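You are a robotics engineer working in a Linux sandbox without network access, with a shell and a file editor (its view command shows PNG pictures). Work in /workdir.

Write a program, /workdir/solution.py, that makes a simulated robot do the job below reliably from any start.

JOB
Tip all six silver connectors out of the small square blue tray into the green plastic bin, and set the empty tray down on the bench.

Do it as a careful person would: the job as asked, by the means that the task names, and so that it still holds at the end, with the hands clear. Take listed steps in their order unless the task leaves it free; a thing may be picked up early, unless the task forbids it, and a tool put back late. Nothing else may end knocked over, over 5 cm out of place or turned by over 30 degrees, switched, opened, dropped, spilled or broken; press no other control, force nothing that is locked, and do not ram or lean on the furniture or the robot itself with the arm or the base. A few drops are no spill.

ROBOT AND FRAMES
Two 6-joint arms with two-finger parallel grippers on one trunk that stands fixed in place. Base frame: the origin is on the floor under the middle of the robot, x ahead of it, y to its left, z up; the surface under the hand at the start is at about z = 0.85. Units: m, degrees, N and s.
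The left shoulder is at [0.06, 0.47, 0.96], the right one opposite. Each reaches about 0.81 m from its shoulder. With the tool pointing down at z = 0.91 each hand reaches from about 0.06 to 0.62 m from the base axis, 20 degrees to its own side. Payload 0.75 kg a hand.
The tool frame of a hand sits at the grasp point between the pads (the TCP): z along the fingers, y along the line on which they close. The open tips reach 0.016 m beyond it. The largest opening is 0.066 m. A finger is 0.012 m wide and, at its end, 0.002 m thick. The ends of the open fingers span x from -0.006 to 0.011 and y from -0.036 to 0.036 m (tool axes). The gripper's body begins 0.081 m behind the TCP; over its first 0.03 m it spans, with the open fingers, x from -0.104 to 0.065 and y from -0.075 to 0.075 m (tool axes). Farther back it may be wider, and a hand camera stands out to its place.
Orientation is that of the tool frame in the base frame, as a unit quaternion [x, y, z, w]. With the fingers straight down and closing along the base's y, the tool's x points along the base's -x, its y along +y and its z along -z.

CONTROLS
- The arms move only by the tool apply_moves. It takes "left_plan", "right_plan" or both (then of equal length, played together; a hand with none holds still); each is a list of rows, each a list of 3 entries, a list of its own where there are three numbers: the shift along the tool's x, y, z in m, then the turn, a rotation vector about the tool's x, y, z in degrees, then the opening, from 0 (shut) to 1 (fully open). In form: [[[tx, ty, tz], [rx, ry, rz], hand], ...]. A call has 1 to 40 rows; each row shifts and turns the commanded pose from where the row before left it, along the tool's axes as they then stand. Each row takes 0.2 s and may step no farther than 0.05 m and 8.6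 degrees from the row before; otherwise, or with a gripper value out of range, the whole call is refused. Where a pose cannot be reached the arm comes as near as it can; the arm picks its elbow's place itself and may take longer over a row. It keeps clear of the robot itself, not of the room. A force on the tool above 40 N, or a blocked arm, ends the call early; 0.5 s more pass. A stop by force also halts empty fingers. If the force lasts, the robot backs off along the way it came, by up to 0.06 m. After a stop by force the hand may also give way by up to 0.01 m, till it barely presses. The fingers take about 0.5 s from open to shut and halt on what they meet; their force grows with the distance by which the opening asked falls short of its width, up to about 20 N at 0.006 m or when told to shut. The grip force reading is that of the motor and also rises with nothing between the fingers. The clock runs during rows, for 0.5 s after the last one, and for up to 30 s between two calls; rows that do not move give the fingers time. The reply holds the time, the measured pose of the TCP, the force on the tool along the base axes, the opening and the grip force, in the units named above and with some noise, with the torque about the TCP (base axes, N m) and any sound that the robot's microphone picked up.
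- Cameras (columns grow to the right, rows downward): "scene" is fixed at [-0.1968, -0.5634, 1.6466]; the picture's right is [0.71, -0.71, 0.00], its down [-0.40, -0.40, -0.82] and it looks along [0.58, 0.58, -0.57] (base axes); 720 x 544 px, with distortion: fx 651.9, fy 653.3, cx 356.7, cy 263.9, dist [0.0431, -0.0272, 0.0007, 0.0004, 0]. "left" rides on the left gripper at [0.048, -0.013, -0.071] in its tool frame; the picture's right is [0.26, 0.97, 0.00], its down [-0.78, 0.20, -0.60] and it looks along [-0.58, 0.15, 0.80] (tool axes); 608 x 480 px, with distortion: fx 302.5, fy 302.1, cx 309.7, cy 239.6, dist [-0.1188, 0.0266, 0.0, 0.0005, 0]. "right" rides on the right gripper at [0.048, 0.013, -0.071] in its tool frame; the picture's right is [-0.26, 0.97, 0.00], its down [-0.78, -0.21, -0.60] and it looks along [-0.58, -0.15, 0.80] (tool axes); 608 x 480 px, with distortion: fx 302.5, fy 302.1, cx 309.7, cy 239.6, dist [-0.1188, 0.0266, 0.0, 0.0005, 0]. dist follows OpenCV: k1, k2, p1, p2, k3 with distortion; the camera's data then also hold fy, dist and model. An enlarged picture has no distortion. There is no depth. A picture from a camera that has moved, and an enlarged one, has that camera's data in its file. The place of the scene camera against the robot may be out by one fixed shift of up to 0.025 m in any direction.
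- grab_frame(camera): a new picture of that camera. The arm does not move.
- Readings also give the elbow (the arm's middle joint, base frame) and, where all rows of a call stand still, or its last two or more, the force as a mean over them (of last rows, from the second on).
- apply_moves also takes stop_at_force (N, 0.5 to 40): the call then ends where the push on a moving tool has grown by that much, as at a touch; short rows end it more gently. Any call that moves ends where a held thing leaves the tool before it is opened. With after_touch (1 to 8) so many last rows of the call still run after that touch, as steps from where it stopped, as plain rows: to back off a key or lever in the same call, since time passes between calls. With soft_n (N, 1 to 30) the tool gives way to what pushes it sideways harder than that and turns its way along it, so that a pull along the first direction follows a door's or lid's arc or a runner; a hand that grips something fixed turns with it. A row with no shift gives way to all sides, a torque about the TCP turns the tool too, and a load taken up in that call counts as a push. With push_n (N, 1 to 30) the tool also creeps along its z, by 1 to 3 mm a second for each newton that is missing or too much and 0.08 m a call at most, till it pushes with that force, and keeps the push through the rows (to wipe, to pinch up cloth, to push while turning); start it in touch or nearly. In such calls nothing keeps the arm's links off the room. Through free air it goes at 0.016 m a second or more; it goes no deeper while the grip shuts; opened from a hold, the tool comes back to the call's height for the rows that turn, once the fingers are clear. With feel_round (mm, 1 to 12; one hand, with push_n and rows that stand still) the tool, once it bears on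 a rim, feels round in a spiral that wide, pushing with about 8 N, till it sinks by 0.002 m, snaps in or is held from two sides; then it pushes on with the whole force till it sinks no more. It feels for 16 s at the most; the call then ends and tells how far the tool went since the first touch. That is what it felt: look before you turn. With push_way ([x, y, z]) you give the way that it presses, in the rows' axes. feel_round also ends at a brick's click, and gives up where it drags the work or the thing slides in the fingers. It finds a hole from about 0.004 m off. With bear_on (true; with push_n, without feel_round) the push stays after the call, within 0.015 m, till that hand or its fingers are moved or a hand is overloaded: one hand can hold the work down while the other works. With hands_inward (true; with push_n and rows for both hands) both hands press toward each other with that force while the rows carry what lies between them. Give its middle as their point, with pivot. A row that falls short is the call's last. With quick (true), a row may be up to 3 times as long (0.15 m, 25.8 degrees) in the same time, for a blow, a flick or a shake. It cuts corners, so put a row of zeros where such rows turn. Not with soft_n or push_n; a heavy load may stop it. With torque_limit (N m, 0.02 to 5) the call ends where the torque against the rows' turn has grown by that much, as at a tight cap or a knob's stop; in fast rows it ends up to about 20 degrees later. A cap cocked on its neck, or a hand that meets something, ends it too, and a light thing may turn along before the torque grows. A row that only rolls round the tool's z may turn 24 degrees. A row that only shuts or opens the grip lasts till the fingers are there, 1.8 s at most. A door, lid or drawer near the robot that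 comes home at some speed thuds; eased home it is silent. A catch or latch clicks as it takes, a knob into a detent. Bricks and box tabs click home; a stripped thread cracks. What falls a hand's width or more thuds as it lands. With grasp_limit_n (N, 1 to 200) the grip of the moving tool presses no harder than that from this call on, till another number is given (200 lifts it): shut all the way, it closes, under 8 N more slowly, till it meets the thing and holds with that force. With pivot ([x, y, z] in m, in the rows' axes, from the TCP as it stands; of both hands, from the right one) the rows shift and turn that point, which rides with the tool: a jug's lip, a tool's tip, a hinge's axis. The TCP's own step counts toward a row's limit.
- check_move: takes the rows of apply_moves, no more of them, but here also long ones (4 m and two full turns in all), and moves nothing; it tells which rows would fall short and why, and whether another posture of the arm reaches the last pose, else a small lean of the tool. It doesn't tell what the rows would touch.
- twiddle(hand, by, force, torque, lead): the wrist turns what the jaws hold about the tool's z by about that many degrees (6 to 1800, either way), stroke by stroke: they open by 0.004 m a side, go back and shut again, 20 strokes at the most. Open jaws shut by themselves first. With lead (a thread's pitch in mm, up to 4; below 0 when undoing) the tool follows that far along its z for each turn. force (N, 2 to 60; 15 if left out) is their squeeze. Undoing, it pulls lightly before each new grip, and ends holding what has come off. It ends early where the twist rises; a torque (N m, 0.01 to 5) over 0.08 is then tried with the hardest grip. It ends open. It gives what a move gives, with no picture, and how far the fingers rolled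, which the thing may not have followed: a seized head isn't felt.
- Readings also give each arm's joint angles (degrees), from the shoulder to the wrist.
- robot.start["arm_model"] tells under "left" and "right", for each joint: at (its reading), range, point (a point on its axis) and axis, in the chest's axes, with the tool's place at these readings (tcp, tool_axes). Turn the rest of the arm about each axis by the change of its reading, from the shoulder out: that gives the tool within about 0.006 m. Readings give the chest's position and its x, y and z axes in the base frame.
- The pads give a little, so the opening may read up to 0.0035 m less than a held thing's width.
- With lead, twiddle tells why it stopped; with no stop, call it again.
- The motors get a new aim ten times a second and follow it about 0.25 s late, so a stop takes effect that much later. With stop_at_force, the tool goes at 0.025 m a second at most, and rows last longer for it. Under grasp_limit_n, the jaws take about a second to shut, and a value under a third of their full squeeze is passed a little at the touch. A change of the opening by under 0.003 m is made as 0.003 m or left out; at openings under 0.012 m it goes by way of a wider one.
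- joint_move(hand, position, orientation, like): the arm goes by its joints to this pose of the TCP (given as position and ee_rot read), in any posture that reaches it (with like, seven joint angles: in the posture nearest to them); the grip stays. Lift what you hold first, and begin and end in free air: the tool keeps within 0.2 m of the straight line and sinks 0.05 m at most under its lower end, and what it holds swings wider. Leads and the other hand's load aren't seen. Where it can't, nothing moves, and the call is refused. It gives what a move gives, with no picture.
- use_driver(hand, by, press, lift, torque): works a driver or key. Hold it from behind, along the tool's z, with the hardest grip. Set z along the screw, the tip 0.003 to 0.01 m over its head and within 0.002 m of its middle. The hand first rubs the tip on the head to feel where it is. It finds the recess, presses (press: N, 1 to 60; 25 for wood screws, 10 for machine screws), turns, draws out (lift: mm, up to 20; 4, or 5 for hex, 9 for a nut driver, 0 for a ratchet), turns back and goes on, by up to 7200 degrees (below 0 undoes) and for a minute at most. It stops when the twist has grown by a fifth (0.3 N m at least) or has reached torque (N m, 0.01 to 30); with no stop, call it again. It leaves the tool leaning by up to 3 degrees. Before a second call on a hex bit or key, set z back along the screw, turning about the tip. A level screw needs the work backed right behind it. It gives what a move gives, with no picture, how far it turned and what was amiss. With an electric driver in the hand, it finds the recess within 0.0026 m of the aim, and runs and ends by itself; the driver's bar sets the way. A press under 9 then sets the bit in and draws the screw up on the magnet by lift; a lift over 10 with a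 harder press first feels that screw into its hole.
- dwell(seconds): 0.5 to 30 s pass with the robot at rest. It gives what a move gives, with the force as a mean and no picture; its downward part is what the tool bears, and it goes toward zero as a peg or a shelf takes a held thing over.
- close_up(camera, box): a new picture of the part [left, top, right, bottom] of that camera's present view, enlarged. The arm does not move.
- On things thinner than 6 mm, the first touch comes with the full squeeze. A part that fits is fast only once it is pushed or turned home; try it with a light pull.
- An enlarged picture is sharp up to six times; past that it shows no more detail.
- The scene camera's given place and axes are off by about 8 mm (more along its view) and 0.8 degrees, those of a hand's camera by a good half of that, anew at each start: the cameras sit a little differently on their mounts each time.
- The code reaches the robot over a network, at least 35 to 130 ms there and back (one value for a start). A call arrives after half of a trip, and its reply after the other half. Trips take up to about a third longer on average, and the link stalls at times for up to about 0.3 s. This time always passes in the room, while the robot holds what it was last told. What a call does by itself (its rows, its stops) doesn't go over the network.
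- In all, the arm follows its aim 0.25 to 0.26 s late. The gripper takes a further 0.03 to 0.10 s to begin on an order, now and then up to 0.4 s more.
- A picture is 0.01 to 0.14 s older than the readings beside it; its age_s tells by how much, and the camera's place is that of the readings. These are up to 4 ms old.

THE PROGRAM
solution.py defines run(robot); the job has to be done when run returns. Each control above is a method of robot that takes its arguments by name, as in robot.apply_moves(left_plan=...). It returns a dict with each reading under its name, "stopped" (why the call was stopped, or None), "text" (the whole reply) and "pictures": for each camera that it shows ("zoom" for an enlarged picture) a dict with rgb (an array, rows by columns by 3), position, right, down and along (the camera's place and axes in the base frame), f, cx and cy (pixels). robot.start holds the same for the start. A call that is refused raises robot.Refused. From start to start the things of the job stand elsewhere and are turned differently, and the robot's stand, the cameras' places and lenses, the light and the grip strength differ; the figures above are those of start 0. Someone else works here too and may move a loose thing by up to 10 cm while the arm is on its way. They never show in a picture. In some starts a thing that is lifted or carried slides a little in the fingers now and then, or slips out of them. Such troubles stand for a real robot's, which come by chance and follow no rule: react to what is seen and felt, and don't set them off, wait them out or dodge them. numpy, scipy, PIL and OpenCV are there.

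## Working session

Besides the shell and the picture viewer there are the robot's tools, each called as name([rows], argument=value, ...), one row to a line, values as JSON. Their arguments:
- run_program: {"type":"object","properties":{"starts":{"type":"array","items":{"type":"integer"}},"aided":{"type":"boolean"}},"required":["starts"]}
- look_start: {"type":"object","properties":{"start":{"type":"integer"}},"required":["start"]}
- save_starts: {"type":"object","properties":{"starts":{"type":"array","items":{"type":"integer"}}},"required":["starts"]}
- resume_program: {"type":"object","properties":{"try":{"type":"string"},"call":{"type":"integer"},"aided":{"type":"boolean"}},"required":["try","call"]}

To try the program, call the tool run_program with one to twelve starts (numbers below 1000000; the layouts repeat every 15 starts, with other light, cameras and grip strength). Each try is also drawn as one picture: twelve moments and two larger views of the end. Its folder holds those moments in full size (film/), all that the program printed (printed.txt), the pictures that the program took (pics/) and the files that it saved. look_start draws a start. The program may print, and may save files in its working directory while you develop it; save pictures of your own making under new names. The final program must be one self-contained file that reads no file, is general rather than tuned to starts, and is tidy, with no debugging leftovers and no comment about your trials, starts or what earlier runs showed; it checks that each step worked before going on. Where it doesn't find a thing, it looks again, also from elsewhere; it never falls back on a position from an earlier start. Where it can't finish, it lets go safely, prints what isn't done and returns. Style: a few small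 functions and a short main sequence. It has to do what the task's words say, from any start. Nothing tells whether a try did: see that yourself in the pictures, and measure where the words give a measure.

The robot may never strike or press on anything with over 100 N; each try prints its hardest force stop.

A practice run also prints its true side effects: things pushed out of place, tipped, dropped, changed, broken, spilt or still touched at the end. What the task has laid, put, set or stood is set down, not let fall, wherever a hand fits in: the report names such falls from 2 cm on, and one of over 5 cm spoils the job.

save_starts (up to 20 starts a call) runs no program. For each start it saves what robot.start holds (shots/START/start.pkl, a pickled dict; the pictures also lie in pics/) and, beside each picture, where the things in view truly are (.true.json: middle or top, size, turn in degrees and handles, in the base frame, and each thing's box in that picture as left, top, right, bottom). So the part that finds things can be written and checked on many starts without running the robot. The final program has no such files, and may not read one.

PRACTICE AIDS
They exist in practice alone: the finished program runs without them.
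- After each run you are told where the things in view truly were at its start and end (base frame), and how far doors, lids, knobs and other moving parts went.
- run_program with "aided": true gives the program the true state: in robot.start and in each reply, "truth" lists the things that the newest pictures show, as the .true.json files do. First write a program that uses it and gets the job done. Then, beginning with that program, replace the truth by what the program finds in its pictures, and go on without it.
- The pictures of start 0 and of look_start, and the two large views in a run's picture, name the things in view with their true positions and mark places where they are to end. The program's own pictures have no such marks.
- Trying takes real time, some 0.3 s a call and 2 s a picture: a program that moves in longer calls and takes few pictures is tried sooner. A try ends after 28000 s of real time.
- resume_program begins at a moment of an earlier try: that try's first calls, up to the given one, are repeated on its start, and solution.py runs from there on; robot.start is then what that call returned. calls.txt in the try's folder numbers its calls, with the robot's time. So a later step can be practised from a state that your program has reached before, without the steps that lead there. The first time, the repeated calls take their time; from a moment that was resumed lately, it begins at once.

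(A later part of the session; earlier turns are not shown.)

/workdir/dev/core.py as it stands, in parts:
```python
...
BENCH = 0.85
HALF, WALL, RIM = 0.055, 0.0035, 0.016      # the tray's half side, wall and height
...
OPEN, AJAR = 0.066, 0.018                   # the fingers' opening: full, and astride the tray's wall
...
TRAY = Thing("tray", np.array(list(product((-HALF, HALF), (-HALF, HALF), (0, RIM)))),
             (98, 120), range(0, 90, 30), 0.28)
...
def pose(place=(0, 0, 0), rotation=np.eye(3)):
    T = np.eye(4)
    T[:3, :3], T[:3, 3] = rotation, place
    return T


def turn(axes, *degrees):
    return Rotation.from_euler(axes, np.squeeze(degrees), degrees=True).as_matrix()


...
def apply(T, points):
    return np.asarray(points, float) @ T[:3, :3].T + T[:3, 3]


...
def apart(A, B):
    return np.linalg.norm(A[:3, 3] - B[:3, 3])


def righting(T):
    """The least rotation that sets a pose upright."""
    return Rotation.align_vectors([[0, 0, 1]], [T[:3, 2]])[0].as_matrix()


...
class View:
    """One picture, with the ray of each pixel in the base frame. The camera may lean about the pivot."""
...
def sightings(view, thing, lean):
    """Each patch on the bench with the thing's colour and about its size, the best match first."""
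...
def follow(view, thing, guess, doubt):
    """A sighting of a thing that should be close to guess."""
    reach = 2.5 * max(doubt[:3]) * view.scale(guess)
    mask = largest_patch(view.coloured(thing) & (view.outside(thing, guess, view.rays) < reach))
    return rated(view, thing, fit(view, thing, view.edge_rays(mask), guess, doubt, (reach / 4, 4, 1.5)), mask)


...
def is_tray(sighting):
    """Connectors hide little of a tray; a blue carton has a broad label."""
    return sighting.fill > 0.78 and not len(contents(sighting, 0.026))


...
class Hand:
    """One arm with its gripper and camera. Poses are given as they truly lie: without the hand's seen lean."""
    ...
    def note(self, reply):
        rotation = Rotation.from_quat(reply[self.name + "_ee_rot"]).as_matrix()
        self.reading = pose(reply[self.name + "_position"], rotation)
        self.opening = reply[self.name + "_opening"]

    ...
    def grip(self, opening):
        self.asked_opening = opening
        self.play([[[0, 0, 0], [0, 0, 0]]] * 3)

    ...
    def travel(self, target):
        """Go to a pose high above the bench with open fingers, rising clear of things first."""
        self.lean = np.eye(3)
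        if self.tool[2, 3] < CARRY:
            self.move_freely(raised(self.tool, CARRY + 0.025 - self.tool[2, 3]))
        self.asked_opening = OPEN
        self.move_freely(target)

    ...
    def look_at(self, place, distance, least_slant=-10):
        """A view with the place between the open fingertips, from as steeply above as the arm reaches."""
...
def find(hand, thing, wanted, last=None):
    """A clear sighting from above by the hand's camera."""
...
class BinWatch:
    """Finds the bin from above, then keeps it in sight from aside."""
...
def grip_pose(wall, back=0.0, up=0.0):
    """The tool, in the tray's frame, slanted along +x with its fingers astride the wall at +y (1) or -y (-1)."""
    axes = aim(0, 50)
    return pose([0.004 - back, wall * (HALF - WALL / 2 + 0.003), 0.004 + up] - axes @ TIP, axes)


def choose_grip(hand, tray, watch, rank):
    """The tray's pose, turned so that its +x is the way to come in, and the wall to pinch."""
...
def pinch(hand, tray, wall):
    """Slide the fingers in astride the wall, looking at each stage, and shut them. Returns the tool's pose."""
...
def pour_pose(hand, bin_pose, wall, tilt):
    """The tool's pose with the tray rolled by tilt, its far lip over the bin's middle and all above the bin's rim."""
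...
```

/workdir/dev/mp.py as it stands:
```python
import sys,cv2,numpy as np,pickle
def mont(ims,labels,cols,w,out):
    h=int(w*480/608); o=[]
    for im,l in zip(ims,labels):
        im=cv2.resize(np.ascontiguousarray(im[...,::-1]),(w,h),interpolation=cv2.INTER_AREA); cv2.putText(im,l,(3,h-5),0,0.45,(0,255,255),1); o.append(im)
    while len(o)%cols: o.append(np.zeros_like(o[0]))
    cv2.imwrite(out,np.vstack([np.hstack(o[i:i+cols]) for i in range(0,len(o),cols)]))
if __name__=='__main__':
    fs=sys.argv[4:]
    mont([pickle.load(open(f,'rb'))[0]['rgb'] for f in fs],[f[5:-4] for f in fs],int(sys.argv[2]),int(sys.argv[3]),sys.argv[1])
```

View /tmp/m.png

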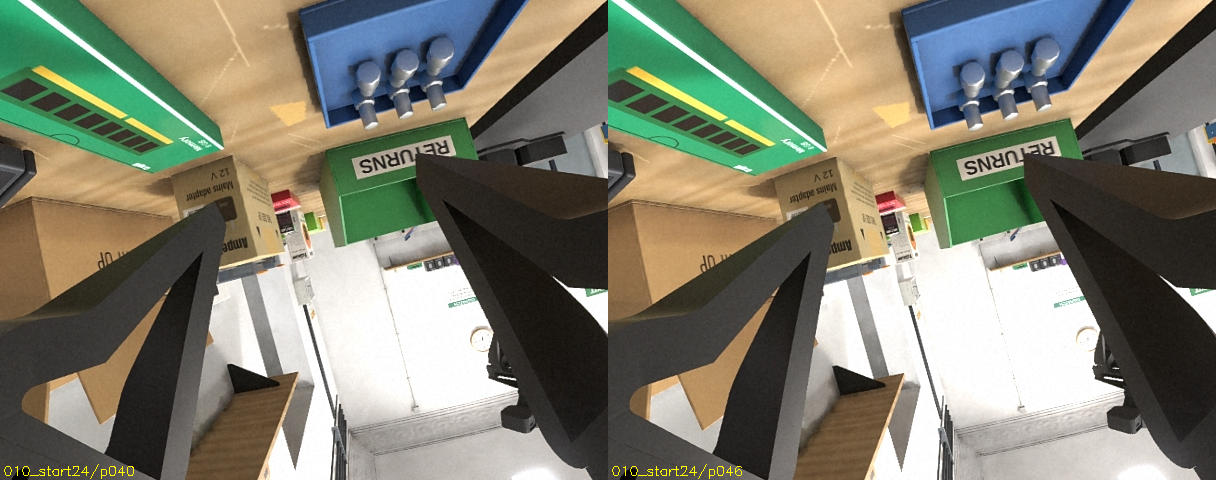

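```bash
cd /workdir; cat > dev/drop.py <<'EOF'

def run(robot):
    import random
    hand, watcher = Hand(robot, "right"), Hand(robot, "left")
    watch = BinWatch(watcher)
    tray = find(hand, TRAY, is_full_tray)
    rnd = random.Random(int(abs(tray.pose[0, 3]) * 1e6))
    for k in range(3):
        try:
            turned, wall = choose_grip(hand, tray, watch, 0)
            place = pinch(hand, turned, wall)
            n = rnd.choice([4, 5, 6, 7]) + (2 if k == 2 else 0)
            up = (hand.reading[:3, :3].T @ [0, 0, 0.0183]).tolist()
            z = robot.apply_moves(right_plan=[[up, [0, 0, 0], 0 if i < n else 0.1] for i in range(n + 2)])
            hand.note(z); hand.command = hand.reading
            hand.grip(AJAR)
            hand.look_at(tray.pose[:3, 3], 0.36)
            T = [x for x in robot.truth if x['name'] == 'screws tray'][0]
            C = np.array([x['centre'] for x in robot.truth if x['name'] == 'camera connector']) - T['centre']
            C = C @ turn('z', T['yaw'])
            out = abs(C[:, :2]).max(axis=1) > 0.055
            print('drop', k, 'rows', n, 'tilt', T['tilt'], 'seen', len(C), 'out', (C[out] * 1000).round().astype(int).tolist(), end='; ')
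            tray = find(hand, TRAY, is_tray, tray.pose)
        except (Setback, Impossible) as e:
            print('setback', str(e)[-40:], end='; '); hand.grip(AJAR)
            try: tray = find(hand, TRAY, is_tray, tray.pose)
            except Impossible: break
    hand.travel(hand.home)
    robot.grab_frame(camera='scene')
EOF
cat dev/core.py dev/drop.py dev/debug.py > solution.py
```

```text
(no output)
```

run_program(starts=[0,1,2,3,4,5,6,7,8,9], aided=true)

```text
start 0: the program ran to its end; ended at 72 s after 58 calls; force stops 0; side effects: none; picture: runs/013_start0/film.png
truly, at the start (base frame, m): screws tray middle [0.35, -0.1, 0.858], turned -180.0 degrees; returns bin middle [0.295, 0.132, 0.905], turned -40.0 degrees; camera connector middle [0.375, -0.078, 0.867], turned -180.0 degrees; camera connector middle [0.35, -0.078, 0.867], turned -180.0 degrees; camera connector middle [0.325, -0.078, 0.867], turned -180.0 degrees; camera connector middle [0.375, -0.122, 0.867], turned -180.0 degrees; camera connector middle [0.35, -0.122, 0.867], turned -180.0 degrees; camera connector middle [0.325, -0.122, 0.867], turned -180.0 degrees; charger box middle [0.515, 0.445, 0.91], turned -86.0 degrees; solid state drive box middle [0.507, -0.405, 0.861], turned 0.0 degrees; hub box middle [0.515, -0.565, 0.865], turned -90.0 degrees; mouse box middle [0.52, 0.595, 0.875], turned 0.0 degrees; battery box middle [0.515, 0.335, 0.877], turned -96.0 degrees; scan station power switch middle [0.593, -0.415, 0.892], turned to 50.0 degrees (shut 0.0, open 50.0); label printer power switch middle [0.636, 0.497, 0.901], turned to 50.0 degrees (shut 0.0, open 50.0); stock terminal 0 key middle [0.631, -0.559, 0.883], slid to -0.0 (shut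 0.0, open 0.004)
truly, at the end (base frame, m): screws tray middle [0.344, -0.087, 0.858], turned -178.0 degrees; returns bin middle [0.295, 0.132, 0.905], turned -40.0 degrees; camera connector middle [0.368, -0.06, 0.867], turned 180.0 degrees; camera connector middle [0.344, -0.066, 0.867], turned -176.0 degrees; camera connector middle [0.32, -0.066, 0.867], turned -176.0 degrees; camera connector middle [0.37, -0.087, 0.86], turned -175.0 degrees; camera connector middle [0.344, -0.109, 0.867], turned -178.0 degrees; camera connector middle [0.309, -0.123, 0.86], turned 122.0 degrees; solid state drive box middle [0.507, -0.405, 0.861], turned 0.0 degrees; hub box middle [0.515, -0.565, 0.865], turned -90.0 degrees; scan station power switch middle [0.593, -0.415, 0.892], turned to 50.0 degrees (shut 0.0, open 50.0); stock terminal 0 key middle [0.631, -0.559, 0.883], slid to -0.0 (shut 0.0, open 0.004); packed stamp middle [0.485, -0.765, 0.883], turned -90.0 degrees; stock terminal 1 key middle [0.655, -0.53, 0.892], slid to -0.0 (shut 0.0, open 0.004); stock terminal 2 key middle [0.655, -0.559, 0.892], slid to -0.0 (shut 0.0, open 0.004)
truly, parts that move: scan station power switch turns from 0 (shut) to 50 (open) degrees: 50 at the start, 50 to 50 on the way, 50 at the end; label printer power switch turns from 0 (shut) to 50 (open) degrees: 50 at the start, 50 to 50 on the way, 50 at the end; stock terminal 0 key slides from 0 (shut) to 4 (open) mm: -0 at the start, -0 to -0 on the way, -0 at the end; stock terminal 1 key slides from 0 (shut) to 4 (open) mm: -0 at the start, -0 to -0 on the way, -0 at the end; order carton first long flap turns from 0 (shut) to 105 (open) degrees: 100.6 at the start, 100.6 to 100.6 on the way, 100.6 at the end; order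 carton second end flap turns from 0 (shut) to 105 (open) degrees: 109.5 at the start, 109.5 to 109.5 on the way, 109.5 at the end; parcel scale power switch turns from 0 (shut) to 50 (open) degrees: 50 at the start, 50 to 50 on the way, 50 at the end; stock terminal 2 key slides from 0 (shut) to 4 (open) mm: -0 at the start, -0 to -0 on the way, -0 at the end
drop 0 rows 7 tilt 0 seen 6 out []; drop 1 rows 7 tilt 0 seen 6 out []; drop 2 rows 9 tilt 0 seen 6 out [];

start 1: the program ran to its end; ended at 73 s after 61 calls; force stops 0; side effects: none; picture: runs/013_start1/film.png
truly, at the start (base frame, m): screws tray middle [0.35, -0.05, 0.858], turned -180.0 degrees; returns bin middle [0.293, 0.222, 0.905], turned 144.0 degrees; camera connector middle [0.375, -0.028, 0.867], turned -180.0 degrees; camera connector middle [0.35, -0.028, 0.867], turned -180.0 degrees; camera connector middle [0.325, -0.028, 0.867], turned -180.0 degrees; camera connector middle [0.375, -0.072, 0.867], turned -180.0 degrees; camera connector middle [0.35, -0.072, 0.867], turned -180.0 degrees; camera connector middle [0.325, -0.072, 0.867], turned -180.0 degrees; charger box middle [0.515, 0.495, 0.91], turned -86.0 degrees; battery box middle [0.515, 0.385, 0.877], turned -96.0 degrees; hub box middle [0.515, -0.515, 0.865], turned -90.0 degrees; solid state drive box middle [0.507, -0.355, 0.861], turned 0.0 degrees; mouse box middle [0.52, 0.645, 0.875], turned 0.0 degrees; scan station power switch middle [0.593, -0.365, 0.892], turned to 50.0 degrees (shut 0.0, open 50.0); memory stick box middle [0.508, 0.275, 0.858], turned 0.0 degrees; label printer power switch middle [0.636, 0.547, 0.901], turned to 50.0 degrees (shut 0.0, open 50.0)
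truly, at the end (base frame, m): screws tray middle [0.345, -0.049, 0.858], turned -178.0 degrees; returns bin middle [0.293, 0.222, 0.905], turned 144.0 degrees; camera connector middle [0.36, -0.05, 0.86], turned 161.0 degrees; camera connector middle [0.344, -0.03, 0.867], turned -178.0 degrees; camera connector middle [0.319, -0.03, 0.867], turned -179.0 degrees; camera connector middle [0.373, -0.074, 0.867], turned -178.0 degrees; camera connector middle [0.345, -0.073, 0.867], turned -176.0 degrees; camera connector middle [0.308, -0.084, 0.86], turned 114.0 degrees; hub box middle [0.515, -0.515, 0.865], turned -90.0 degrees; solid state drive box middle [0.507, -0.355, 0.861], turned 0.0 degrees; scan station power switch middle [0.593, -0.365, 0.892], turned to 50.0 degrees (shut 0.0, open 50.0); stock terminal 0 key middle [0.631, -0.509, 0.883], slid to -0.0 (shut 0.0, open 0.004); hand scanner scan key middle [0.592, -0.654, 0.883], slid to -0.0 (shut 0.0, open 0.004); stock terminal 1 key middle [0.655, -0.48, 0.892], slid to -0.0 (shut 0.0, open 0.004); stock terminal 2 key middle [0.655, -0.509, 0.892], slid to -0.0 (shut 0.0, open 0.004); stock terminal 3 key middle [0.655, -0.538, 0.892], slid to -0.0 (shut 0.0, open 0.004)
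truly, parts that move: scan station power switch turns from 0 (shut) to 50 (open) degrees: 50 at the start, 50 to 50 on the way, 50 at the end; label printer power switch turns from 0 (shut) to 50 (open) degrees: 50 at the start, 50 to 50 on the way, 50 at the end; stock terminal 0 key slides from 0 (shut) to 4 (open) mm: -0 at the start, -0 to -0 on the way, -0 at the end; hand scanner scan key slides from 0 (shut) to 4 (open) mm: -0 at the start, -0 to -0 on the way, -0 at the end; stock terminal 1 key slides from 0 (shut) to 4 (open) mm: -0 at the start, -0 to -0 on the way, -0 at the end; stock terminal 2 key slides from 0 (shut) to 4 (open) mm: -0 at the start, -0 to -0 on the way, -0 at the end; stock terminal 3 key slides from 0 (shut) to 4 (open) mm: -0 at the start, -0 to -0 on the way, -0 at the end; order carton first long flap turns from 0 (shut) to 105 (open) degrees: 100.6 at the start, 100.6 to 100.6 on the way, 100.6 at the end
drop 0 rows 6 tilt 0 seen 6 out []; drop 1 rows 5 tilt 0 seen 6 out []; drop 2 rows 6 tilt 0 seen 6 out [];

start 2: the program ran to its end; ended at 67 s after 61 calls; force stops 0; side effects: none; picture: runs/013_start2/film.png
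truly, at the start (base frame, m): screws tray middle [0.4, -0.15, 0.858], turned -180.0 degrees; returns bin middle [0.39, 0.14, 0.905], turned -20.0 degrees; camera connector middle [0.425, -0.128, 0.867], turned -180.0 degrees; camera connector middle [0.4, -0.128, 0.867], turned -180.0 degrees; camera connector middle [0.375, -0.128, 0.867], turned -180.0 degrees; camera connector middle [0.425, -0.172, 0.867], turned -180.0 degrees; camera connector middle [0.4, -0.172, 0.867], turned -180.0 degrees; camera connector middle [0.375, -0.172, 0.867], turned -180.0 degrees; charger box middle [0.565, 0.395, 0.91], turned -86.0 degrees; solid state drive box middle [0.557, -0.455, 0.861], turned 0.0 degrees; mouse box middle [0.57, 0.545, 0.875], turned 0.0 degrees; hub box middle [0.565, -0.615, 0.865], turned -90.0 degrees; battery box middle [0.565, 0.285, 0.877], turned -96.0 degrees; scan station power switch middle [0.643, -0.465, 0.892], turned to 50.0 degrees (shut 0.0, open 50.0)
truly, at the end (base frame, m): screws tray middle [0.408, -0.156, 0.858], turned 180.0 degrees; returns bin middle [0.39, 0.14, 0.905], turned -20.0 degrees; camera connector middle [0.432, -0.133, 0.867], turned 179.0 degrees; camera connector middle [0.408, -0.135, 0.867], turned 178.0 degrees; camera connector middle [0.383, -0.132, 0.867], turned -176.0 degrees; camera connector middle [0.448, -0.192, 0.86], turned -157.0 degrees; camera connector middle [0.408, -0.179, 0.867], turned -178.0 degrees; camera connector middle [0.395, -0.191, 0.86], turned -163.0 degrees; solid state drive box middle [0.557, -0.455, 0.861], turned 0.0 degrees; hub box middle [0.565, -0.615, 0.865], turned -90.0 degrees; scan station power switch middle [0.643, -0.465, 0.892], turned to 50.0 degrees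 (shut 0.0, open 50.0)
truly, parts that move: scan station power switch turns from 0 (shut) to 50 (open) degrees: 50 at the start, 50 to 50 on the way, 50 at the end; parcel scale power switch turns from 0 (shut) to 50 (open) degrees: 50 at the start, 50 to 50 on the way, 50 at the end; parcel scale tare key slides from 0 (shut) to 4 (open) mm: -0 at the start, -0 to -0 on the way, -0 at the end; order carton first long flap turns from 0 (shut) to 105 (open) degrees: 100.6 at the start, 100.6 to 100.6 on the way, 100.6 at the end; order carton second end flap turns from 0 (shut) to 105 (open) degrees: 109.5 at the start, 109.5 to 109.5 on the way, 109.5 at the end
drop 0 rows 4 tilt 0 seen 6 out []; drop 1 rows 6 tilt 0 seen 6 out []; drop 2 rows 6 tilt 0 seen 6 out [];

start 3: the program ran to its end; ended at 72 s after 61 calls; force stops 0; side effects: none; picture: runs/013_start3/film.png
truly, at the start (base frame, m): screws tray middle [0.4, -0.05, 0.858], turned -180.0 degrees; returns bin middle [0.398, 0.166, 0.905], turned 179.0 degrees; camera connector middle [0.425, -0.028, 0.867], turned -180.0 degrees; camera connector middle [0.4, -0.028, 0.867], turned -180.0 degrees; camera connector middle [0.375, -0.028, 0.867], turned -180.0 degrees; camera connector middle [0.425, -0.072, 0.867], turned -180.0 degrees; camera connector middle [0.4, -0.072, 0.867], turned -180.0 degrees; camera connector middle [0.375, -0.072, 0.867], turned -180.0 degrees; charger box middle [0.565, 0.495, 0.91], turned -86.0 degrees; battery box middle [0.565, 0.385, 0.877], turned -96.0 degrees; hub box middle [0.565, -0.515, 0.865], turned -90.0 degrees; solid state drive box middle [0.557, -0.355, 0.861], turned 0.0 degrees; mouse box middle [0.57, 0.645, 0.875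], turned 0.0 degrees; packed stamp middle [0.535, -0.715, 0.883], turned -90.0 degrees; memory stick box middle [0.558, 0.275, 0.858], turned 0.0 degrees; scan station power switch middle [0.643, -0.365, 0.892], turned to 50.0 degrees (shut 0.0, open 50.0)
truly, at the end (base frame, m): screws tray middle [0.412, -0.054, 0.858], turned 178.0 degrees; returns bin middle [0.398, 0.166, 0.905], turned 179.0 degrees; camera connector middle [0.436, -0.04, 0.86], turned 162.0 degrees; camera connector middle [0.397, -0.051, 0.86], turned 137.0 degrees; camera connector middle [0.39, -0.016, 0.865], turned -178.0 degrees; camera connector middle [0.421, -0.082, 0.867], turned -166.0 degrees; camera connector middle [0.407, -0.091, 0.86], turned -152.0 degrees; camera connector middle [0.384, -0.088, 0.86], turned -171.0 degrees; hub box middle [0.565, -0.515, 0.865], turned -90.0 degrees; solid state drive box middle [0.557, -0.355, 0.861], turned 0.0 degrees; packed stamp middle [0.535, -0.715, 0.883], turned -90.0 degrees
truly, parts that move: scan station power switch turns from 0 (shut) to 50 (open) degrees: 50 at the start, 50 to 50 on the way, 50 at the end; order carton first long flap turns from 0 (shut) to 105 (open) degrees: 100.6 at the start, 100.6 to 100.6 on the way, 100.6 at the end; order carton second end flap turns from 0 (shut) to 105 (open) degrees: 109.5 at the start, 109.5 to 109.5 on the way, 109.5 at the end
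drop 0 rows 6 tilt 0 seen 6 out []; drop 1 rows 6 tilt 0 seen 6 out []; drop 2 rows 7 tilt 0 seen 6 out [];

start 4: the program ran to its end; ended at 69 s after 61 calls; force stops 0; side effects: none; picture: runs/013_start4/film.png
truly, at the start (base frame, m): screws tray middle [0.55, -0.25, 0.858], turned -180.0 degrees; returns bin middle [0.483, 0.092, 0.905], turned 89.0 degrees; camera connector middle [0.575, -0.228, 0.867], turned -180.0 degrees; camera connector middle [0.55, -0.228, 0.867], turned -180.0 degrees; camera connector middle [0.525, -0.228, 0.867], turned -180.0 degrees; camera connector middle [0.575, -0.272, 0.867], turned -180.0 degrees; camera connector middle [0.55, -0.272, 0.867], turned -180.0 degrees; camera connector middle [0.525, -0.272, 0.867], turned -180.0 degrees
truly, at the end (base frame, m): screws tray middle [0.536, -0.264, 0.858], turned 180.0 degrees; returns bin middle [0.483, 0.092, 0.905], turned 89.0 degrees; camera connector middle [0.561, -0.24, 0.867], turned 179.0 degrees; camera connector middle [0.534, -0.24, 0.867], turned 177.0 degrees; camera connector middle [0.502, -0.239, 0.867], turned 178.0 degrees; camera connector middle [0.554, -0.285, 0.867], turned 177.0 degrees; camera connector middle [0.533, -0.283, 0.867], turned 179.0 degrees; camera connector middle [0.496, -0.288, 0.866], turned -147.0 degrees
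truly, parts that move: order carton first long flap turns from 0 (shut) to 105 (open) degrees: 100.6 at the start, 100.6 to 100.6 on the way, 100.6 at the end; order carton second end flap turns from 0 (shut) to 105 (open) degrees: 109.5 at the start, 109.5 to 109.5 on the way, 109.5 at the end
drop 0 rows 4 tilt 0 seen 6 out []; drop 1 rows 4 tilt 0 seen 6 out []; drop 2 rows 6 tilt 0 seen 6 out [];

start 5: the program ran to its end; ended at 73 s after 61 calls; force stops 0; side effects: none; picture: runs/013_start5/film.png
truly, at the start (base frame, m): screws tray middle [0.4, -0.1, 0.858], turned -180.0 degrees; returns bin middle [0.362, 0.12, 0.905], turned 7.0 degrees; camera connector middle [0.425, -0.078, 0.867], turned -180.0 degrees; camera connector middle [0.4, -0.078, 0.867], turned -180.0 degrees; camera connector middle [0.375, -0.078, 0.867], turned -180.0 degrees; camera connector middle [0.425, -0.122, 0.867], turned -180.0 degrees; camera connector middle [0.4, -0.122, 0.867], turned -180.0 degrees; camera connector middle [0.375, -0.122, 0.867], turned -180.0 degrees; charger box middle [0.565, 0.445, 0.91], turned -86.0 degrees; solid state drive box middle [0.557, -0.405, 0.861], turned 0.0 degrees; hub box middle [0.565, -0.565, 0.865], turned -90.0 degrees; battery box middle [0.565, 0.335, 0.877], turned -96.0 degrees; mouse box middle [0.57, 0.595, 0.875], turned 0.0 degrees; scan station power switch middle [0.643, -0.415, 0.892], turned to 50.0 degrees (shut 0.0, open 50.0)
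truly, at the end (base frame, m): screws tray middle [0.387, -0.104, 0.858], turned -175.0 degrees; returns bin middle [0.362, 0.12, 0.905], turned 7.0 degrees; camera connector middle [0.412, -0.077, 0.867], turned -173.0 degrees; camera connector middle [0.386, -0.08, 0.867], turned -175.0 degrees; camera connector middle [0.358, -0.084, 0.867], turned -177.0 degrees; camera connector middle [0.413, -0.124, 0.867], turned -174.0 degrees; camera connector middle [0.386, -0.124, 0.867], turned -175.0 degrees; camera connector middle [0.354, -0.147, 0.86], turned 119.0 degrees; solid state drive box middle [0.557, -0.405, 0.861], turned 0.0 degrees; hub box middle [0.565, -0.565, 0.865], turned -90.0 degrees; scan station power switch middle [0.643, -0.415, 0.892], turned to 50.0 degrees (shut 0.0, open 50.0)
truly, parts that move: scan station power switch turns from 0 (shut) to 50 (open) degrees: 50 at the start, 50 to 50 on the way, 50 at the end; order carton first long flap turns from 0 (shut) to 105 (open) degrees: 100.6 at the start, 100.6 to 100.6 on the way, 100.6 at the end; order carton second end flap turns from 0 (shut) to 105 (open) degrees: 109.5 at the start, 109.5 to 109.5 on the way, 109.5 at the end
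drop 0 rows 5 tilt 0 seen 6 out []; drop 1 rows 4 tilt 0 seen 6 out []; drop 2 rows 6 tilt 0 seen 6 out [];

start 6: the program ran to its end; ended at 67 s after 61 calls; force stops 0; side effects: none; picture: runs/013_start6/film.png
truly, at the start (base frame, m): screws tray middle [0.35, -0.15, 0.858], turned -180.0 degrees; returns bin middle [0.328, 0.168, 0.905], turned -34.0 degrees; camera connector middle [0.375, -0.128, 0.867], turned -180.0 degrees; camera connector middle [0.35, -0.128, 0.867], turned -180.0 degrees; camera connector middle [0.325, -0.128, 0.867], turned -180.0 degrees; camera connector middle [0.375, -0.172, 0.867], turned -180.0 degrees; camera connector middle [0.35, -0.172, 0.867], turned -180.0 degrees; camera connector middle [0.325, -0.172, 0.867], turned -180.0 degrees; charger box middle [0.515, 0.395, 0.91], turned -86.0 degrees; solid state drive box middle [0.507, -0.455, 0.861], turned 0.0 degrees; mouse box middle [0.52, 0.545, 0.875], turned 0.0 degrees; hub box middle [0.515, -0.615, 0.865], turned -90.0 degrees; scan station power switch middle [0.593, -0.465, 0.892], turned to 50.0 degrees (shut 0.0, open 50.0); battery box middle [0.515, 0.285, 0.877], turned -96.0 degrees; label printer power switch middle [0.636, 0.447, 0.901], turned to 50.0 degrees (shut 0.0, open 50.0); label printer return key middle [0.62, 0.57, 0.886], slid to -0.0 (shut 0.0, open 0.004)
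truly, at the end (base frame, m): screws tray middle [0.327, -0.15, 0.858], turned -176.0 degrees; returns bin middle [0.328, 0.168, 0.905], turned -34.0 degrees; camera connector middle [0.349, -0.128, 0.867], turned -172.0 degrees; camera connector middle [0.325, -0.131, 0.867], turned -176.0 degrees; camera connector middle [0.303, -0.134, 0.867], turned -175.0 degrees; camera connector middle [0.349, -0.17, 0.867], turned -170.0 degrees; camera connector middle [0.299, -0.187, 0.86], turned -13.0 degrees; camera connector middle [0.277, -0.194, 0.873], turned -164.0 degrees; solid state drive box middle [0.507, -0.455, 0.861], turned 0.0 degrees; hub box middle [0.515, -0.615, 0.865], turned -90.0 degrees; scan station power switch middle [0.593, -0.465, 0.892], turned to 50.0 degrees (shut 0.0, open 50.0); memory box middle [0.5, -0.225, 0.859], turned -90.0 degrees; stock terminal 0 key middle [0.631, -0.609, 0.883], slid to -0.0 (shut 0.0, open 0.004)
truly, parts that move: scan station power switch turns from 0 (shut) to 50 (open) degrees: 50 at the start, 50 to 50 on the way, 50 at the end; label printer power switch turns from 0 (shut) to 50 (open) degrees: 50 at the start, 50 to 50 on the way, 50 at the end; label printer return key slides from 0 (shut) to 4 (open) mm: -0 at the start, -0 to -0 on the way, -0 at the end; order carton first long flap turns from 0 (shut) to 105 (open) degrees: 100.6 at the start, 100.6 to 100.6 on the way, 100.6 at the end; order carton second end flap turns from 0 (shut) to 105 (open) degrees: 109.5 at the start, 109.5 to 109.5 on the way, 109.5 at the end; stock terminal 0 key slides from 0 (shut) to 4 (open) mm: -0 at the start, -0 to -0 on the way, -0 at the end
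drop 0 rows 7 tilt 0 seen 6 out []; drop 1 rows 4 tilt 0 seen 6 out []; drop 2 rows 7 tilt 0 seen 6 out [];

start 7: the program ran to its end; ended at 68 s after 60 calls; force stops 0; side effects: none; picture: runs/013_start7/film.png
truly, at the start (base frame, m): screws tray middle [0.45, -0.15, 0.858], turned -180.0 degrees; returns bin middle [0.394, 0.077, 0.905], turned 109.0 degrees; camera connector middle [0.475, -0.128, 0.867], turned -180.0 degrees; camera connector middle [0.45, -0.128, 0.867], turned -180.0 degrees; camera connector middle [0.425, -0.128, 0.867], turned -180.0 degrees; camera connector middle [0.475, -0.172, 0.867], turned -180.0 degrees; camera connector middle [0.45, -0.172, 0.867], turned -180.0 degrees; camera connector middle [0.425, -0.172, 0.867], turned -180.0 degrees; charger box middle [0.615, 0.395, 0.91], turned -86.0 degrees; solid state drive box middle [0.607, -0.455, 0.861], turned 0.0 degrees; mouse box middle [0.62, 0.545, 0.875], turned 0.0 degrees
truly, at the end (base frame, m): screws tray middle [0.44, -0.157, 0.858], turned -178.0 degrees; returns bin middle [0.394, 0.077, 0.905], turned 109.0 degrees; camera connector middle [0.464, -0.135, 0.867], turned -178.0 degrees; camera connector middle [0.44, -0.134, 0.867], turned -178.0 degrees; camera connector middle [0.414, -0.136, 0.867], turned -178.0 degrees; camera connector middle [0.466, -0.177, 0.867], turned -178.0 degrees; camera connector middle [0.441, -0.181, 0.867], turned -177.0 degrees; camera connector middle [0.403, -0.194, 0.86], turned 147.0 degrees; solid state drive box middle [0.607, -0.455, 0.861], turned 0.0 degrees
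truly, parts that move: order carton first long flap turns from 0 (shut) to 105 (open) degrees: 100.6 at the start, 100.6 to 100.6 on the way, 100.6 at the end; order carton second end flap turns from 0 (shut) to 105 (open) degrees: 109.5 at the start, 109.5 to 109.5 on the way, 109.5 at the end; scan station power switch turns from 0 (shut) to 50 (open) degrees: 50 at the start, 50 to 50 on the way, 50 at the end
drop 0 rows 4 tilt 0 seen 6 out []; drop 1 rows 5 tilt 0 seen 6 out []; drop 2 rows 9 tilt 0 seen 6 out [];

start 8: the program ran to its end; ended at 73 s after 60 calls; force stops 0; side effects: none; picture: runs/013_start8/film.png
truly, at the start (base frame, m): screws tray middle [0.45, -0.15, 0.858], turned 180.0 degrees; returns bin middle [0.436, 0.057, 0.905], turned -103.0 degrees; camera connector middle [0.475, -0.128, 0.867], turned 180.0 degrees; camera connector middle [0.45, -0.128, 0.867], turned 180.0 degrees; camera connector middle [0.425, -0.128, 0.867], turned 180.0 degrees; camera connector middle [0.475, -0.172, 0.867], turned 180.0 degrees; camera connector middle [0.45, -0.172, 0.867], turned 180.0 degrees; camera connector middle [0.425, -0.172, 0.867], turned 180.0 degrees; charger box middle [0.615, 0.395, 0.91], turned -86.0 degrees; mouse box middle [0.62, 0.545, 0.875], turned 0.0 degrees
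truly, at the end (base frame, m): screws tray middle [0.459, -0.161, 0.858], turned 179.0 degrees; returns bin middle [0.436, 0.057, 0.905], turned -103.0 degrees; camera connector middle [0.484, -0.141, 0.867], turned 180.0 degrees; camera connector middle [0.463, -0.139, 0.867], turned 171.0 degrees; camera connector middle [0.437, -0.14, 0.867], turned -178.0 degrees; camera connector middle [0.464, -0.171, 0.86], turned -97.0 degrees; camera connector middle [0.458, -0.199, 0.865], turned -179.0 degrees; camera connector middle [0.444, -0.198, 0.865], turned 176.0 degrees
truly, parts that move: order carton first long flap turns from 0 (shut) to 105 (open) degrees: 100.6 at the start, 100.6 to 100.6 on the way, 100.6 at the end; scan station power switch turns from 0 (shut) to 50 (open) degrees: 50 at the start, 50 to 50 on the way, 50 at the end; order carton second end flap turns from 0 (shut) to 105 (open) degrees: 109.5 at the start, 109.5 to 109.5 on the way, 109.5 at the end
drop 0 rows 6 tilt 0 seen 6 out []; drop 1 rows 5 tilt 0 seen 6 out []; drop 2 rows 8 tilt 0 seen 6 out [];

start 9: the program ran to its end; ended at 70 s after 61 calls; force stops 0; side effects: none; picture: runs/013_start9/film.png
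truly, at the start (base frame, m): screws tray middle [0.4, -0.1, 0.858], turned -180.0 degrees; returns bin middle [0.377, 0.141, 0.905], turned -7.0 degrees; camera connector middle [0.425, -0.078, 0.867], turned -180.0 degrees; camera connector middle [0.4, -0.078, 0.867], turned -180.0 degrees; camera connector middle [0.375, -0.078, 0.867], turned -180.0 degrees; camera connector middle [0.425, -0.122, 0.867], turned -180.0 degrees; camera connector middle [0.4, -0.122, 0.867], turned -180.0 degrees; camera connector middle [0.375, -0.122, 0.867], turned -180.0 degrees; charger box middle [0.565, 0.445, 0.91], turned -86.0 degrees; solid state drive box middle [0.557, -0.405, 0.861], turned 0.0 degrees; hub box middle [0.565, -0.565, 0.865], turned -90.0 degrees; battery box middle [0.565, 0.335, 0.877], turned -96.0 degrees; mouse box middle [0.57, 0.595, 0.875], turned 0.0 degrees; scan station power switch middle [0.643, -0.415, 0.892], turned to 50.0 degrees (shut 0.0, open 50.0)
truly, at the end (base frame, m): screws tray middle [0.389, -0.098, 0.858], turned -176.0 degrees; returns bin middle [0.377, 0.141, 0.905], turned -7.0 degrees; camera connector middle [0.407, -0.071, 0.86], turned 20.0 degrees; camera connector middle [0.392, -0.075, 0.867], turned 170.0 degrees; camera connector middle [0.348, -0.075, 0.866], turned -121.0 degrees; camera connector middle [0.392, -0.128, 0.86], turned 97.0 degrees; camera connector middle [0.367, -0.107, 0.86], turned -104.0 degrees; camera connector middle [0.354, -0.129, 0.86], turned 90.0 degrees; solid state drive box middle [0.557, -0.405, 0.861], turned 0.0 degrees; hub box middle [0.565, -0.565, 0.865], turned -90.0 degrees; scan station power switch middle [0.643, -0.415, 0.892], turned to 50.0 degrees (shut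 0.0, open 50.0)
truly, parts that move: scan station power switch turns from 0 (shut) to 50 (open) degrees: 50 at the start, 50 to 50 on the way, 50 at the end; parcel scale power switch turns from 0 (shut) to 50 (open) degrees: 50 at the start, 50 to 50 on the way, 50 at the end; order carton first long flap turns from 0 (shut) to 105 (open) degrees: 100.6 at the start, 100.6 to 100.6 on the way, 100.6 at the end; order carton second end flap turns from 0 (shut) to 105 (open) degrees: 109.5 at the start, 109.5 to 109.5 on the way, 109.5 at the end
drop 0 rows 5 tilt 0 seen 6 out []; drop 1 rows 7 tilt 0 seen 6 out []; drop 2 rows 7 tilt 0 seen 6 out [];
```

```bash
cd /workdir; cat dev/core.py dev/debug.py > solution.py
for d in runs/012_start* runs/008_start*; do echo -n "$d: "; grep -E " r (carry_to_bin|tip_out|set_down) " $d/log.txt | grep -oP "\('tray', \[.*?\], [-0-9.]+, \K[0-9]+" | tr '\n' ' '; echo; done
cat > dev/t9.py <<'EOF'
from core import *
import pickle,glob,re,time
# first look of pinch: from-scratch sightings against follow from the top view's pose
res=[]
for d in sorted(glob.glob('../runs/01[023]_*')):
    L=open(d+'/log.txt').read().split('\n'); last=None; prev=''
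    for i,l in enumerate(L):
        m=re.match(r'(\d+) PIC right (\w+)',l)
        if not m: continue
        if m[2]=='find' : last=int(m[1])
        if m[2]=='pinch' and prev=='find':
            top=[s for s in sightings(View(pickle.load(open(f'{d}/p{last:03d}.pkl','rb'))[0]),TRAY,3) if is_tray(s)]
            if not top: continue
            g=top[0].pose; v=View(pickle.load(open(f'{d}/p{int(m[1]):03d}.pkl','rb'))[0])
            a=[s for s in sightings(v,TRAY,3) if apart(s.pose,g)<.1]
            b=follow(v,TRAY,g,(0.012,0.012,0.005,4,3))
            f=lambda s:'%s e%.2f f%.2f lean %s'%(((s.pose-g)[:3,3]*1000).round().astype(int),s.edge,s.fill,Rotation.from_matrix(righting(s.seen).T).as_rotvec(degrees=True)[:2].round(1))
            res.append((a[0].edge if a else 0,b.edge))
            if not a or apart(a[0].pose,b.pose)>0.004 or abs(a[0].edge-b.edge)>.15 or min(res[-1])<.5: print(d[8:],m[1],f(a[0]) if a else None,'|',f(b))
        prev=m[2]
print(len(res),np.percentile(res,[0,10,50],axis=0))
EOF
cd dev; python t9.py
```

```text
runs/012_start28: 0 2 3 119 1 3 7 0 
runs/012_start29: 3 2 119 7 5 1 0 
runs/012_start30: 1 3 117 4 1 1 0 
runs/012_start31: 2 1 120 1 1 1 0 
runs/012_start32: 2 5 120 11 13 12 0 
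runs/012_start33: 4 2 120 4 2 1 0 
runs/012_start34: 2 1 120 3 1 1 1 
runs/012_start35: 2 2 120 3 1 1 1 
runs/012_start36: 3 3 120 4 2 1 2 
runs/012_start37: 3 3 120 5 6 8 0 
runs/012_start38: 6 8 119 9 11 11 0 
runs/012_start39: 3 5 117 6 2 1 1 
runs/008_start1: 120 12 1 2 1 
runs/008_start11: 
runs/008_start13: 119 11 1 1 1 
runs/008_start14: 120 12 1 1 1 
runs/008_start2: 
runs/008_start3: 120 11 3 2 1 
runs/008_start4: 119 12 2 1 0 
runs/008_start6: 121 11 2 1 2 
runs/008_start7: 120 11 1 1 1 
runs/008_start9: 117 11 2 1 1 
010_start24 25 [-13  12   5] e0.63 f0.80 lean [-2.  -0.1] | [-9 12 -8] e0.55 f0.81 lean [-2.1 -2.4]
010_start24 40 [  5 -54   3] e0.25 f0.82 lean [-1.5 -2.9] | [ -4 -21   0] e0.25 f0.91 lean [-4.3 -1.6]
010_start24 46 [ -8 -13   2] e0.49 f0.90 lean [-3.4 -3.9] | [ -7 -12   2] e0.49 f0.90 lean [-3.5 -3.6]
60 [[0.25096525 0.25482625]
 [0.64234785 0.64582553]
 [0.79608227 0.79695946]]
```

```bash
cd /workdir; for s in 32 38; do grep -v "see bin" runs/012_start$s/log.txt | sed -n '/^18 /,/^32 /p' | sed "s/, (' bin'.*//" | cut -c1-190; done; python dev/mp.py /tmp/m.png 3 500 runs/012_start32/p023.pkl runs/012_start32/p028.pkl runs/012_start32/p036.pkl runs/012_start38/p020.pkl runs/012_start38/p028.pkl runs/012_start38/p036.pkl
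```

```text
18 19.5 r grip 3 [0.4119, -0.2163, 0.8706] trail [2 0 9] o 0.002 F [-7.9, -8.5, 11.6]   [('tray', [0.4, -0.15, 0.858], -180.0, 0)
19 21.9 r carry_to_bin 9 [0.412, -0.2173, 1.0181] trail [  0  -1 -18] o 0.002 F [1.4, -0.2, -11.3]   [('tray', [0.405, -0.153, 1.008], 179.0, 2)
20 PIC right check_hold [('tray', [0.405, -0.153, 1.008], 179.0, 2)
     see tray [ 0.4177 -0.1665  0.9938] yaw -6.5 lean [-2.7  3.2] e 0.46 f 0.94 tip [  7.6 -50.2   7.7]
21 PIC left moved [('tray', [0.405, -0.153, 1.008], 179.0, 2)
22 25.2 r carry_to_bin 11 [0.4599, 0.0518, 1.0274] trail [-2 -2 -9] o 0.002 F [-13.2, -21.3, -8.0]   [('tray', [0.417, 0.1, 1.015], -141.0, 5)
23 PIC left moved [('tray', [0.417, 0.101, 1.015], -141.0, 5)
24 33.9 r tip_out 39 [0.3402, 0.1613, 1.0985] trail [  0   0 -11] o 0.002 F [-4.4, -21.3, 1.3]  thud, thud [('tray', [0.363, 0.156, 1.063], -99.0, 120)
25 35.1 r grip 3 [0.3401, 0.1612, 1.0992] trail [  0   0 -10] o 0.002 F [-3.0, -19.4, 0.9]   [('tray', [0.363, 0.156, 1.063], -99.0, 120)
26 40.5 r tip_out 24 [0.4613, 0.0572, 1.0054] trail [  0   3 -31] o 0.0018 F [15.5, 25.1, 2.5]   [('tray', [0.419, 0.104, 0.985], -140.0, 11)
27 43.4 r set_down 11 [0.4127, -0.2116, 1.0256] trail [  1   5 -10] o 0.0018 F [9.5, 12.5, -0.3]   [('tray', [0.405, -0.148, 1.005], -179.0, 13)
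28 PIC left moved [('tray', [0.405, -0.148, 1.005], -179.0, 13)
29 45.8 r set_down 8 [0.4126, -0.2161, 0.9053] trail [1 0 5] o 0.0018 F [0.2, 4.0, 4.6]   [('tray', [0.403, -0.15, 0.883], 180.0, 12)
30 47.6 r set_down 6 [0.4159, -0.2143, 0.8789] trail [ 5  2 16] o 0.0018 F [-2.3, -1.4, 16.6]   [('tray', [0.404, -0.148, 0.858], -180.0, 0)
31 49.1 r grip 3 [0.4142, -0.216, 0.8707] trail [3 1 8] o 0.0178 F [-0.1, 0.9, 8.5]   [('tray', [0.404, -0.148, 0.858], -180.0, 0)
32 50.9 r find 6 [0.4141, -0.2164, 1.0257] trail [  0   0 -14] o 0.0178 F [1.9, -0.9, -7.8]   [('tray', [0.404, -0.148, 0.858], -180.0, 0)
18 20.1 r grip 3 [0.4658, -0.2227, 0.8711] trail [ 4  0 10] o 0.0022 F [-8.4, -4.7, 10.7]   [('tray', [0.45, -0.15, 0.858], -180.0, 0)
19 22.5 r carry_to_bin 9 [0.4672, -0.2227, 1.0133] trail [  1   0 -23] o 0.0022 F [1.3, -0.3, -11.3]   [('tray', [0.457, -0.153, 1.002], -179.0, 6)
20 PIC right check_hold [('tray', [0.457, -0.153, 1.003], -180.0, 6)
     see tray [ 0.4688 -0.1723  0.985 ] yaw -4.9 lean [-2.8  1.8] e 0.38 f 0.90 tip [  9.4 -49.8  11.8]
21 PIC left moved [('tray', [0.457, -0.153, 1.003], -180.0, 6)
22 25.2 r carry_to_bin 8 [0.4904, -0.0396, 1.0287] trail [ 0 -7 -7] o 0.0022 F [-12.5, -15.6, -4.5]   [('tray', [0.453, 0.018, 1.016], -149.0, 8)
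23 PIC left moved [('tray', [0.453, 0.019, 1.017], -149.0, 8)
24 33.8 r tip_out 39 [0.3846, 0.0865, 1.1004] trail [ 3 -1 -9] o 0.0019 F [-4.0, -18.4, 1.9]  thud, thud [('tray', [0.4, 0.084, 1.06], -104.0, 119)
25 35.0 r grip 3 [0.3842, 0.0873, 1.1015] trail [ 3  0 -8] o 0.0019 F [-5.3, -16.9, 1.5]   [('tray', [0.4, 0.085, 1.061], -104.0, 119)
26 40.5 r tip_out 24 [0.4945, -0.0304, 1.0094] trail [  4   2 -27] o 0.0019 F [15.8, 19.5, 0.3]   [('tray', [0.456, 0.027, 0.994], -149.0, 9)
27 42.9 r set_down 8 [0.4673, -0.2198, 1.0213] trail [  1   3 -15] o 0.0019 F [12.7, 13.0, -2.0]   [('tray', [0.458, -0.15, 1.005], -180.0, 11)
28 PIC left moved [('tray', [0.458, -0.151, 1.005], -180.0, 11)
29 45.3 r set_down 8 [0.4681, -0.223, 0.9062] trail [2 0 5] o 0.0019 F [0.8, 3.5, 6.5]   [('tray', [0.455, -0.15, 0.886], -180.0, 11)
30 47.1 r set_down 6 [0.4696, -0.2222, 0.8777] trail [ 7  0 15] o 0.0022 F [-0.7, 0.0, 13.8]   [('tray', [0.453, -0.149, 0.858], -179.0, 0)
31 48.5 r grip 3 [0.4677, -0.2229, 0.871] trail [ 5 -1  8] o 0.0181 F [1.2, 0.7, 8.5]   [('tray', [0.453, -0.149, 0.858], -179.0, 0)
32 50.3 r find 6 [0.4694, -0.2236, 1.0219] trail [  2  -1 -18] o 0.0181 F [-0.4, 0.8, -9.6]   [('tray', [0.453, -0.149, 0.858], -179.0, 0)
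```

View /tmp/m.png

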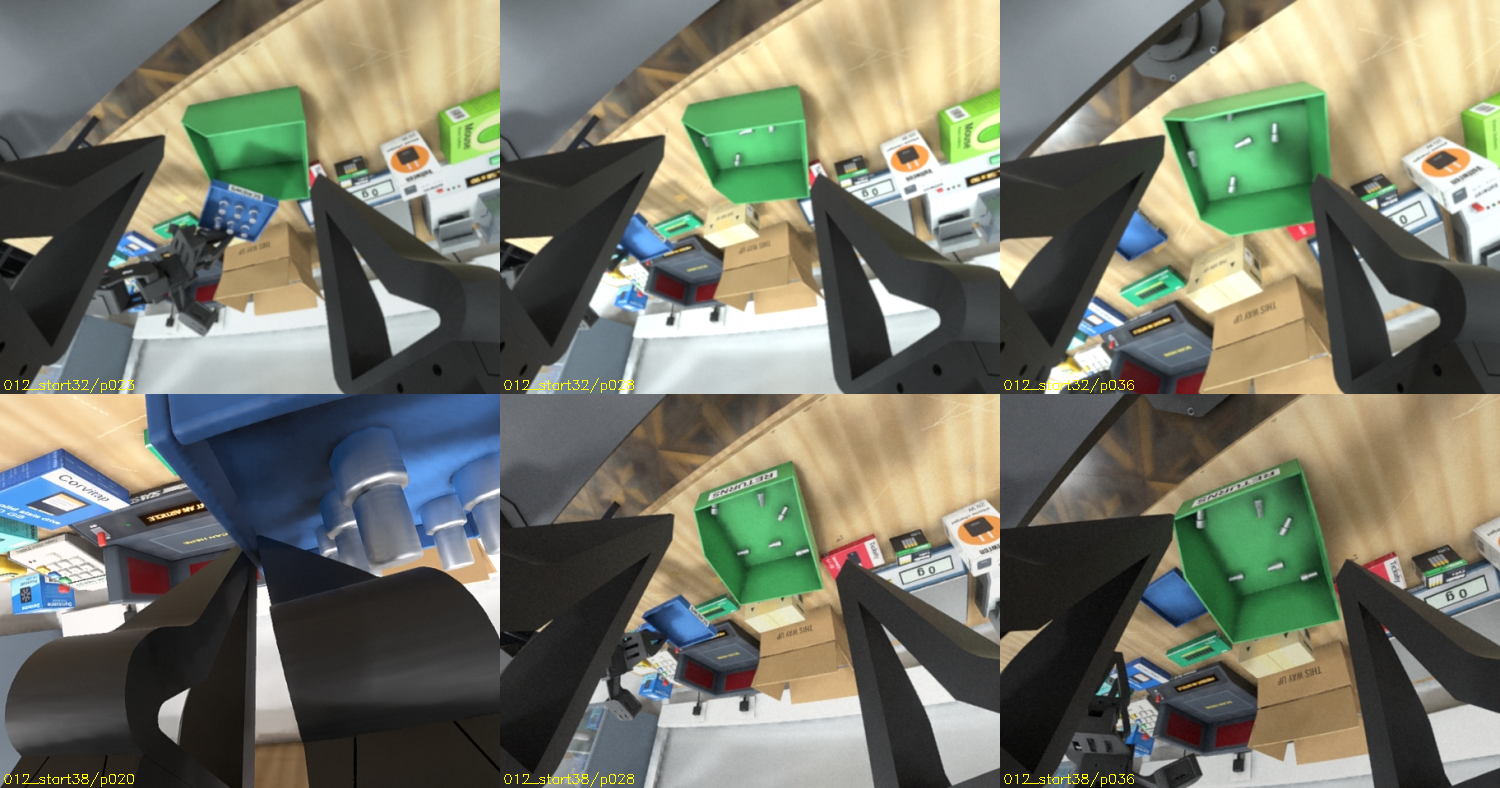

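```bash
cd /workdir; python -c "
import pickle
s=pickle.load(open('shots/0/start.pkl','rb'))
m=s['arm_model']['left']; print({k:v for k,v in m.items() if k in('at','range')})
print(s['text'][:1500] if 'text' in s else s.keys())"; grep -n "out of reach" -r runs/*/printed.txt | head -3
```

```text
{'at': [0.1, -19.36, 0.0, 90.78, -0.05, 108.79, 0.11], 'range': [[-175.0, 175.0], [-104.0, 70.0], [0.0, 0.0], [2.0, 178.0], [-175.0, 175.0], [-105.0, 126.0], [-175.0, 175.0]]}
time: 0.0
left_position: [0.3005, 0.4699, 1.1588]
left_ee_rot: [-0.001, 1.0, 0.0, -0.002]
left_force: [-0.1, -0.1, -0.3]
left_wrist_torque: [0.0, 0.04, 0.01]
left_opening: 0.066
left_grip_force: 0.1
left_joint angles: [0.1, -19.4, 0.0, 90.8, 0.0, 108.8, 0.1]
left_elbow: [0.0168, 0.4699, 1.263]
right_position: [0.3005, -0.4704, 1.1579]
right_ee_rot: [-0.001, 1.0, -0.001, -0.003]
right_force: [-0.4, -1.0, 0.3]
right_wrist_torque: [-0.03, 0.03, 0.02]
right_opening: 0.066
right_grip_force: 0.1
right_joint angles: [0.0, -19.3, 0.0, 90.8, -0.1, 108.9, -0.2]
right_elbow: [0.0169, -0.4701, 1.263]
chest position: [0.0001, -0.0001, 0.96]
chest axes: [[1.0, 0.0, 0.0], [0.0, 1.0, 0.0], [0.0, 0.0, 1.0]]
runs/009_start2/printed.txt:3:{'stopped': None, 'time': 31.5, 'right_position': [0.4897, -0.5085, 0.9199], 'right_ee_rot': [0.038, 0.915, -0.001, 0.402], 'right_force': [-1.1, 1.7, -0.8], 'right_wrist_torque': [-0.13, 0.03, -0.25], 'right_opening': 0.0176, 'right_grip_force': 0.1, 'right_joint angles': [-6.5, 1.0, 0.0, 131.9, 92.7, 2.9, -93.2], 'right_elbow': [0.1239, -0.4772, 1.259], 'right hand out of reach, approached as far as the arm can': "row 1 (row 1: the arm can't take that pose from this posture; short by 0.025 m and 0.0 degrees)", "right joints allow a turn about the tool's z of": [290.0, -100.0], 'chest position':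 [-0.0001, -0.0001, 0.96], 'chest axes': [[1.0, 0.0, 0.0], [0.0, 1.0, 0.0], [0.0, 0.0, 1.0]], 'pictures': {}}
```

```bash
cd /workdir/dev; cat > t10.py <<'EOF'
from core import *
import core, pickle
class R: start=pickle.load(open('../shots/0/start.pkl','rb'))
h=Hand(R,'right')
for D in (0.70,0.73,0.76,0.78):
    b=pose(h.shoulder*[1,1,0]+[0,0,BENCH]+turn('z',68)@[D,0,0])
    for wall in (-1,1):
        out=[]
        for t in range(0,121,20):
            try:
                T=pour_pose(h,b,wall,t); tray=T@np.linalg.inv(grip_pose(wall))
                ends=apply(tray,[(x,-wall*HALF,RIM) for x in (-.05,0,.05)])-b[:3,3]
                e=(ends@turn('z',68)*1000).round().astype(int)
                out.append(f'{t}:{e[1,0]}'+(f' ends{e[0].tolist()}{e[2].tolist()}' if t==60 else ''))
            except Impossible: out.append(f'{t}:X')
        print(D,wall,*out)
EOF
python t10.py
```

```text
0.7 -1 0:0 20:0 40:-4 60:0 ends[-49, -10, 153][49, 10, 153] 80:0 100:0 120:0
0.7 1 0:0 20:0 40:-4 60:0 ends[-49, 10, 153][49, -10, 153] 80:0 100:0 120:0
0.73 -1 0:0 20:-27 40:-33 60:-19 ends[-68, -10, 153][30, 10, 153] 80:0 100:0 120:0
0.73 1 0:0 20:-27 40:-33 60:-19 ends[-68, 10, 153][30, -10, 153] 80:0 100:0 120:0
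0.76 -1 0:-25 20:X 40:X 60:X 80:-26 100:-9 120:-13
0.76 1 0:-25 20:X 40:X 60:X 80:-26 100:-9 120:-13
0.78 -1 0:-44 20:X 40:X 60:X 80:X 100:-29 120:-33
0.78 1 0:-44 20:X 40:X 60:X 80:X 100:-29 120:-33
```

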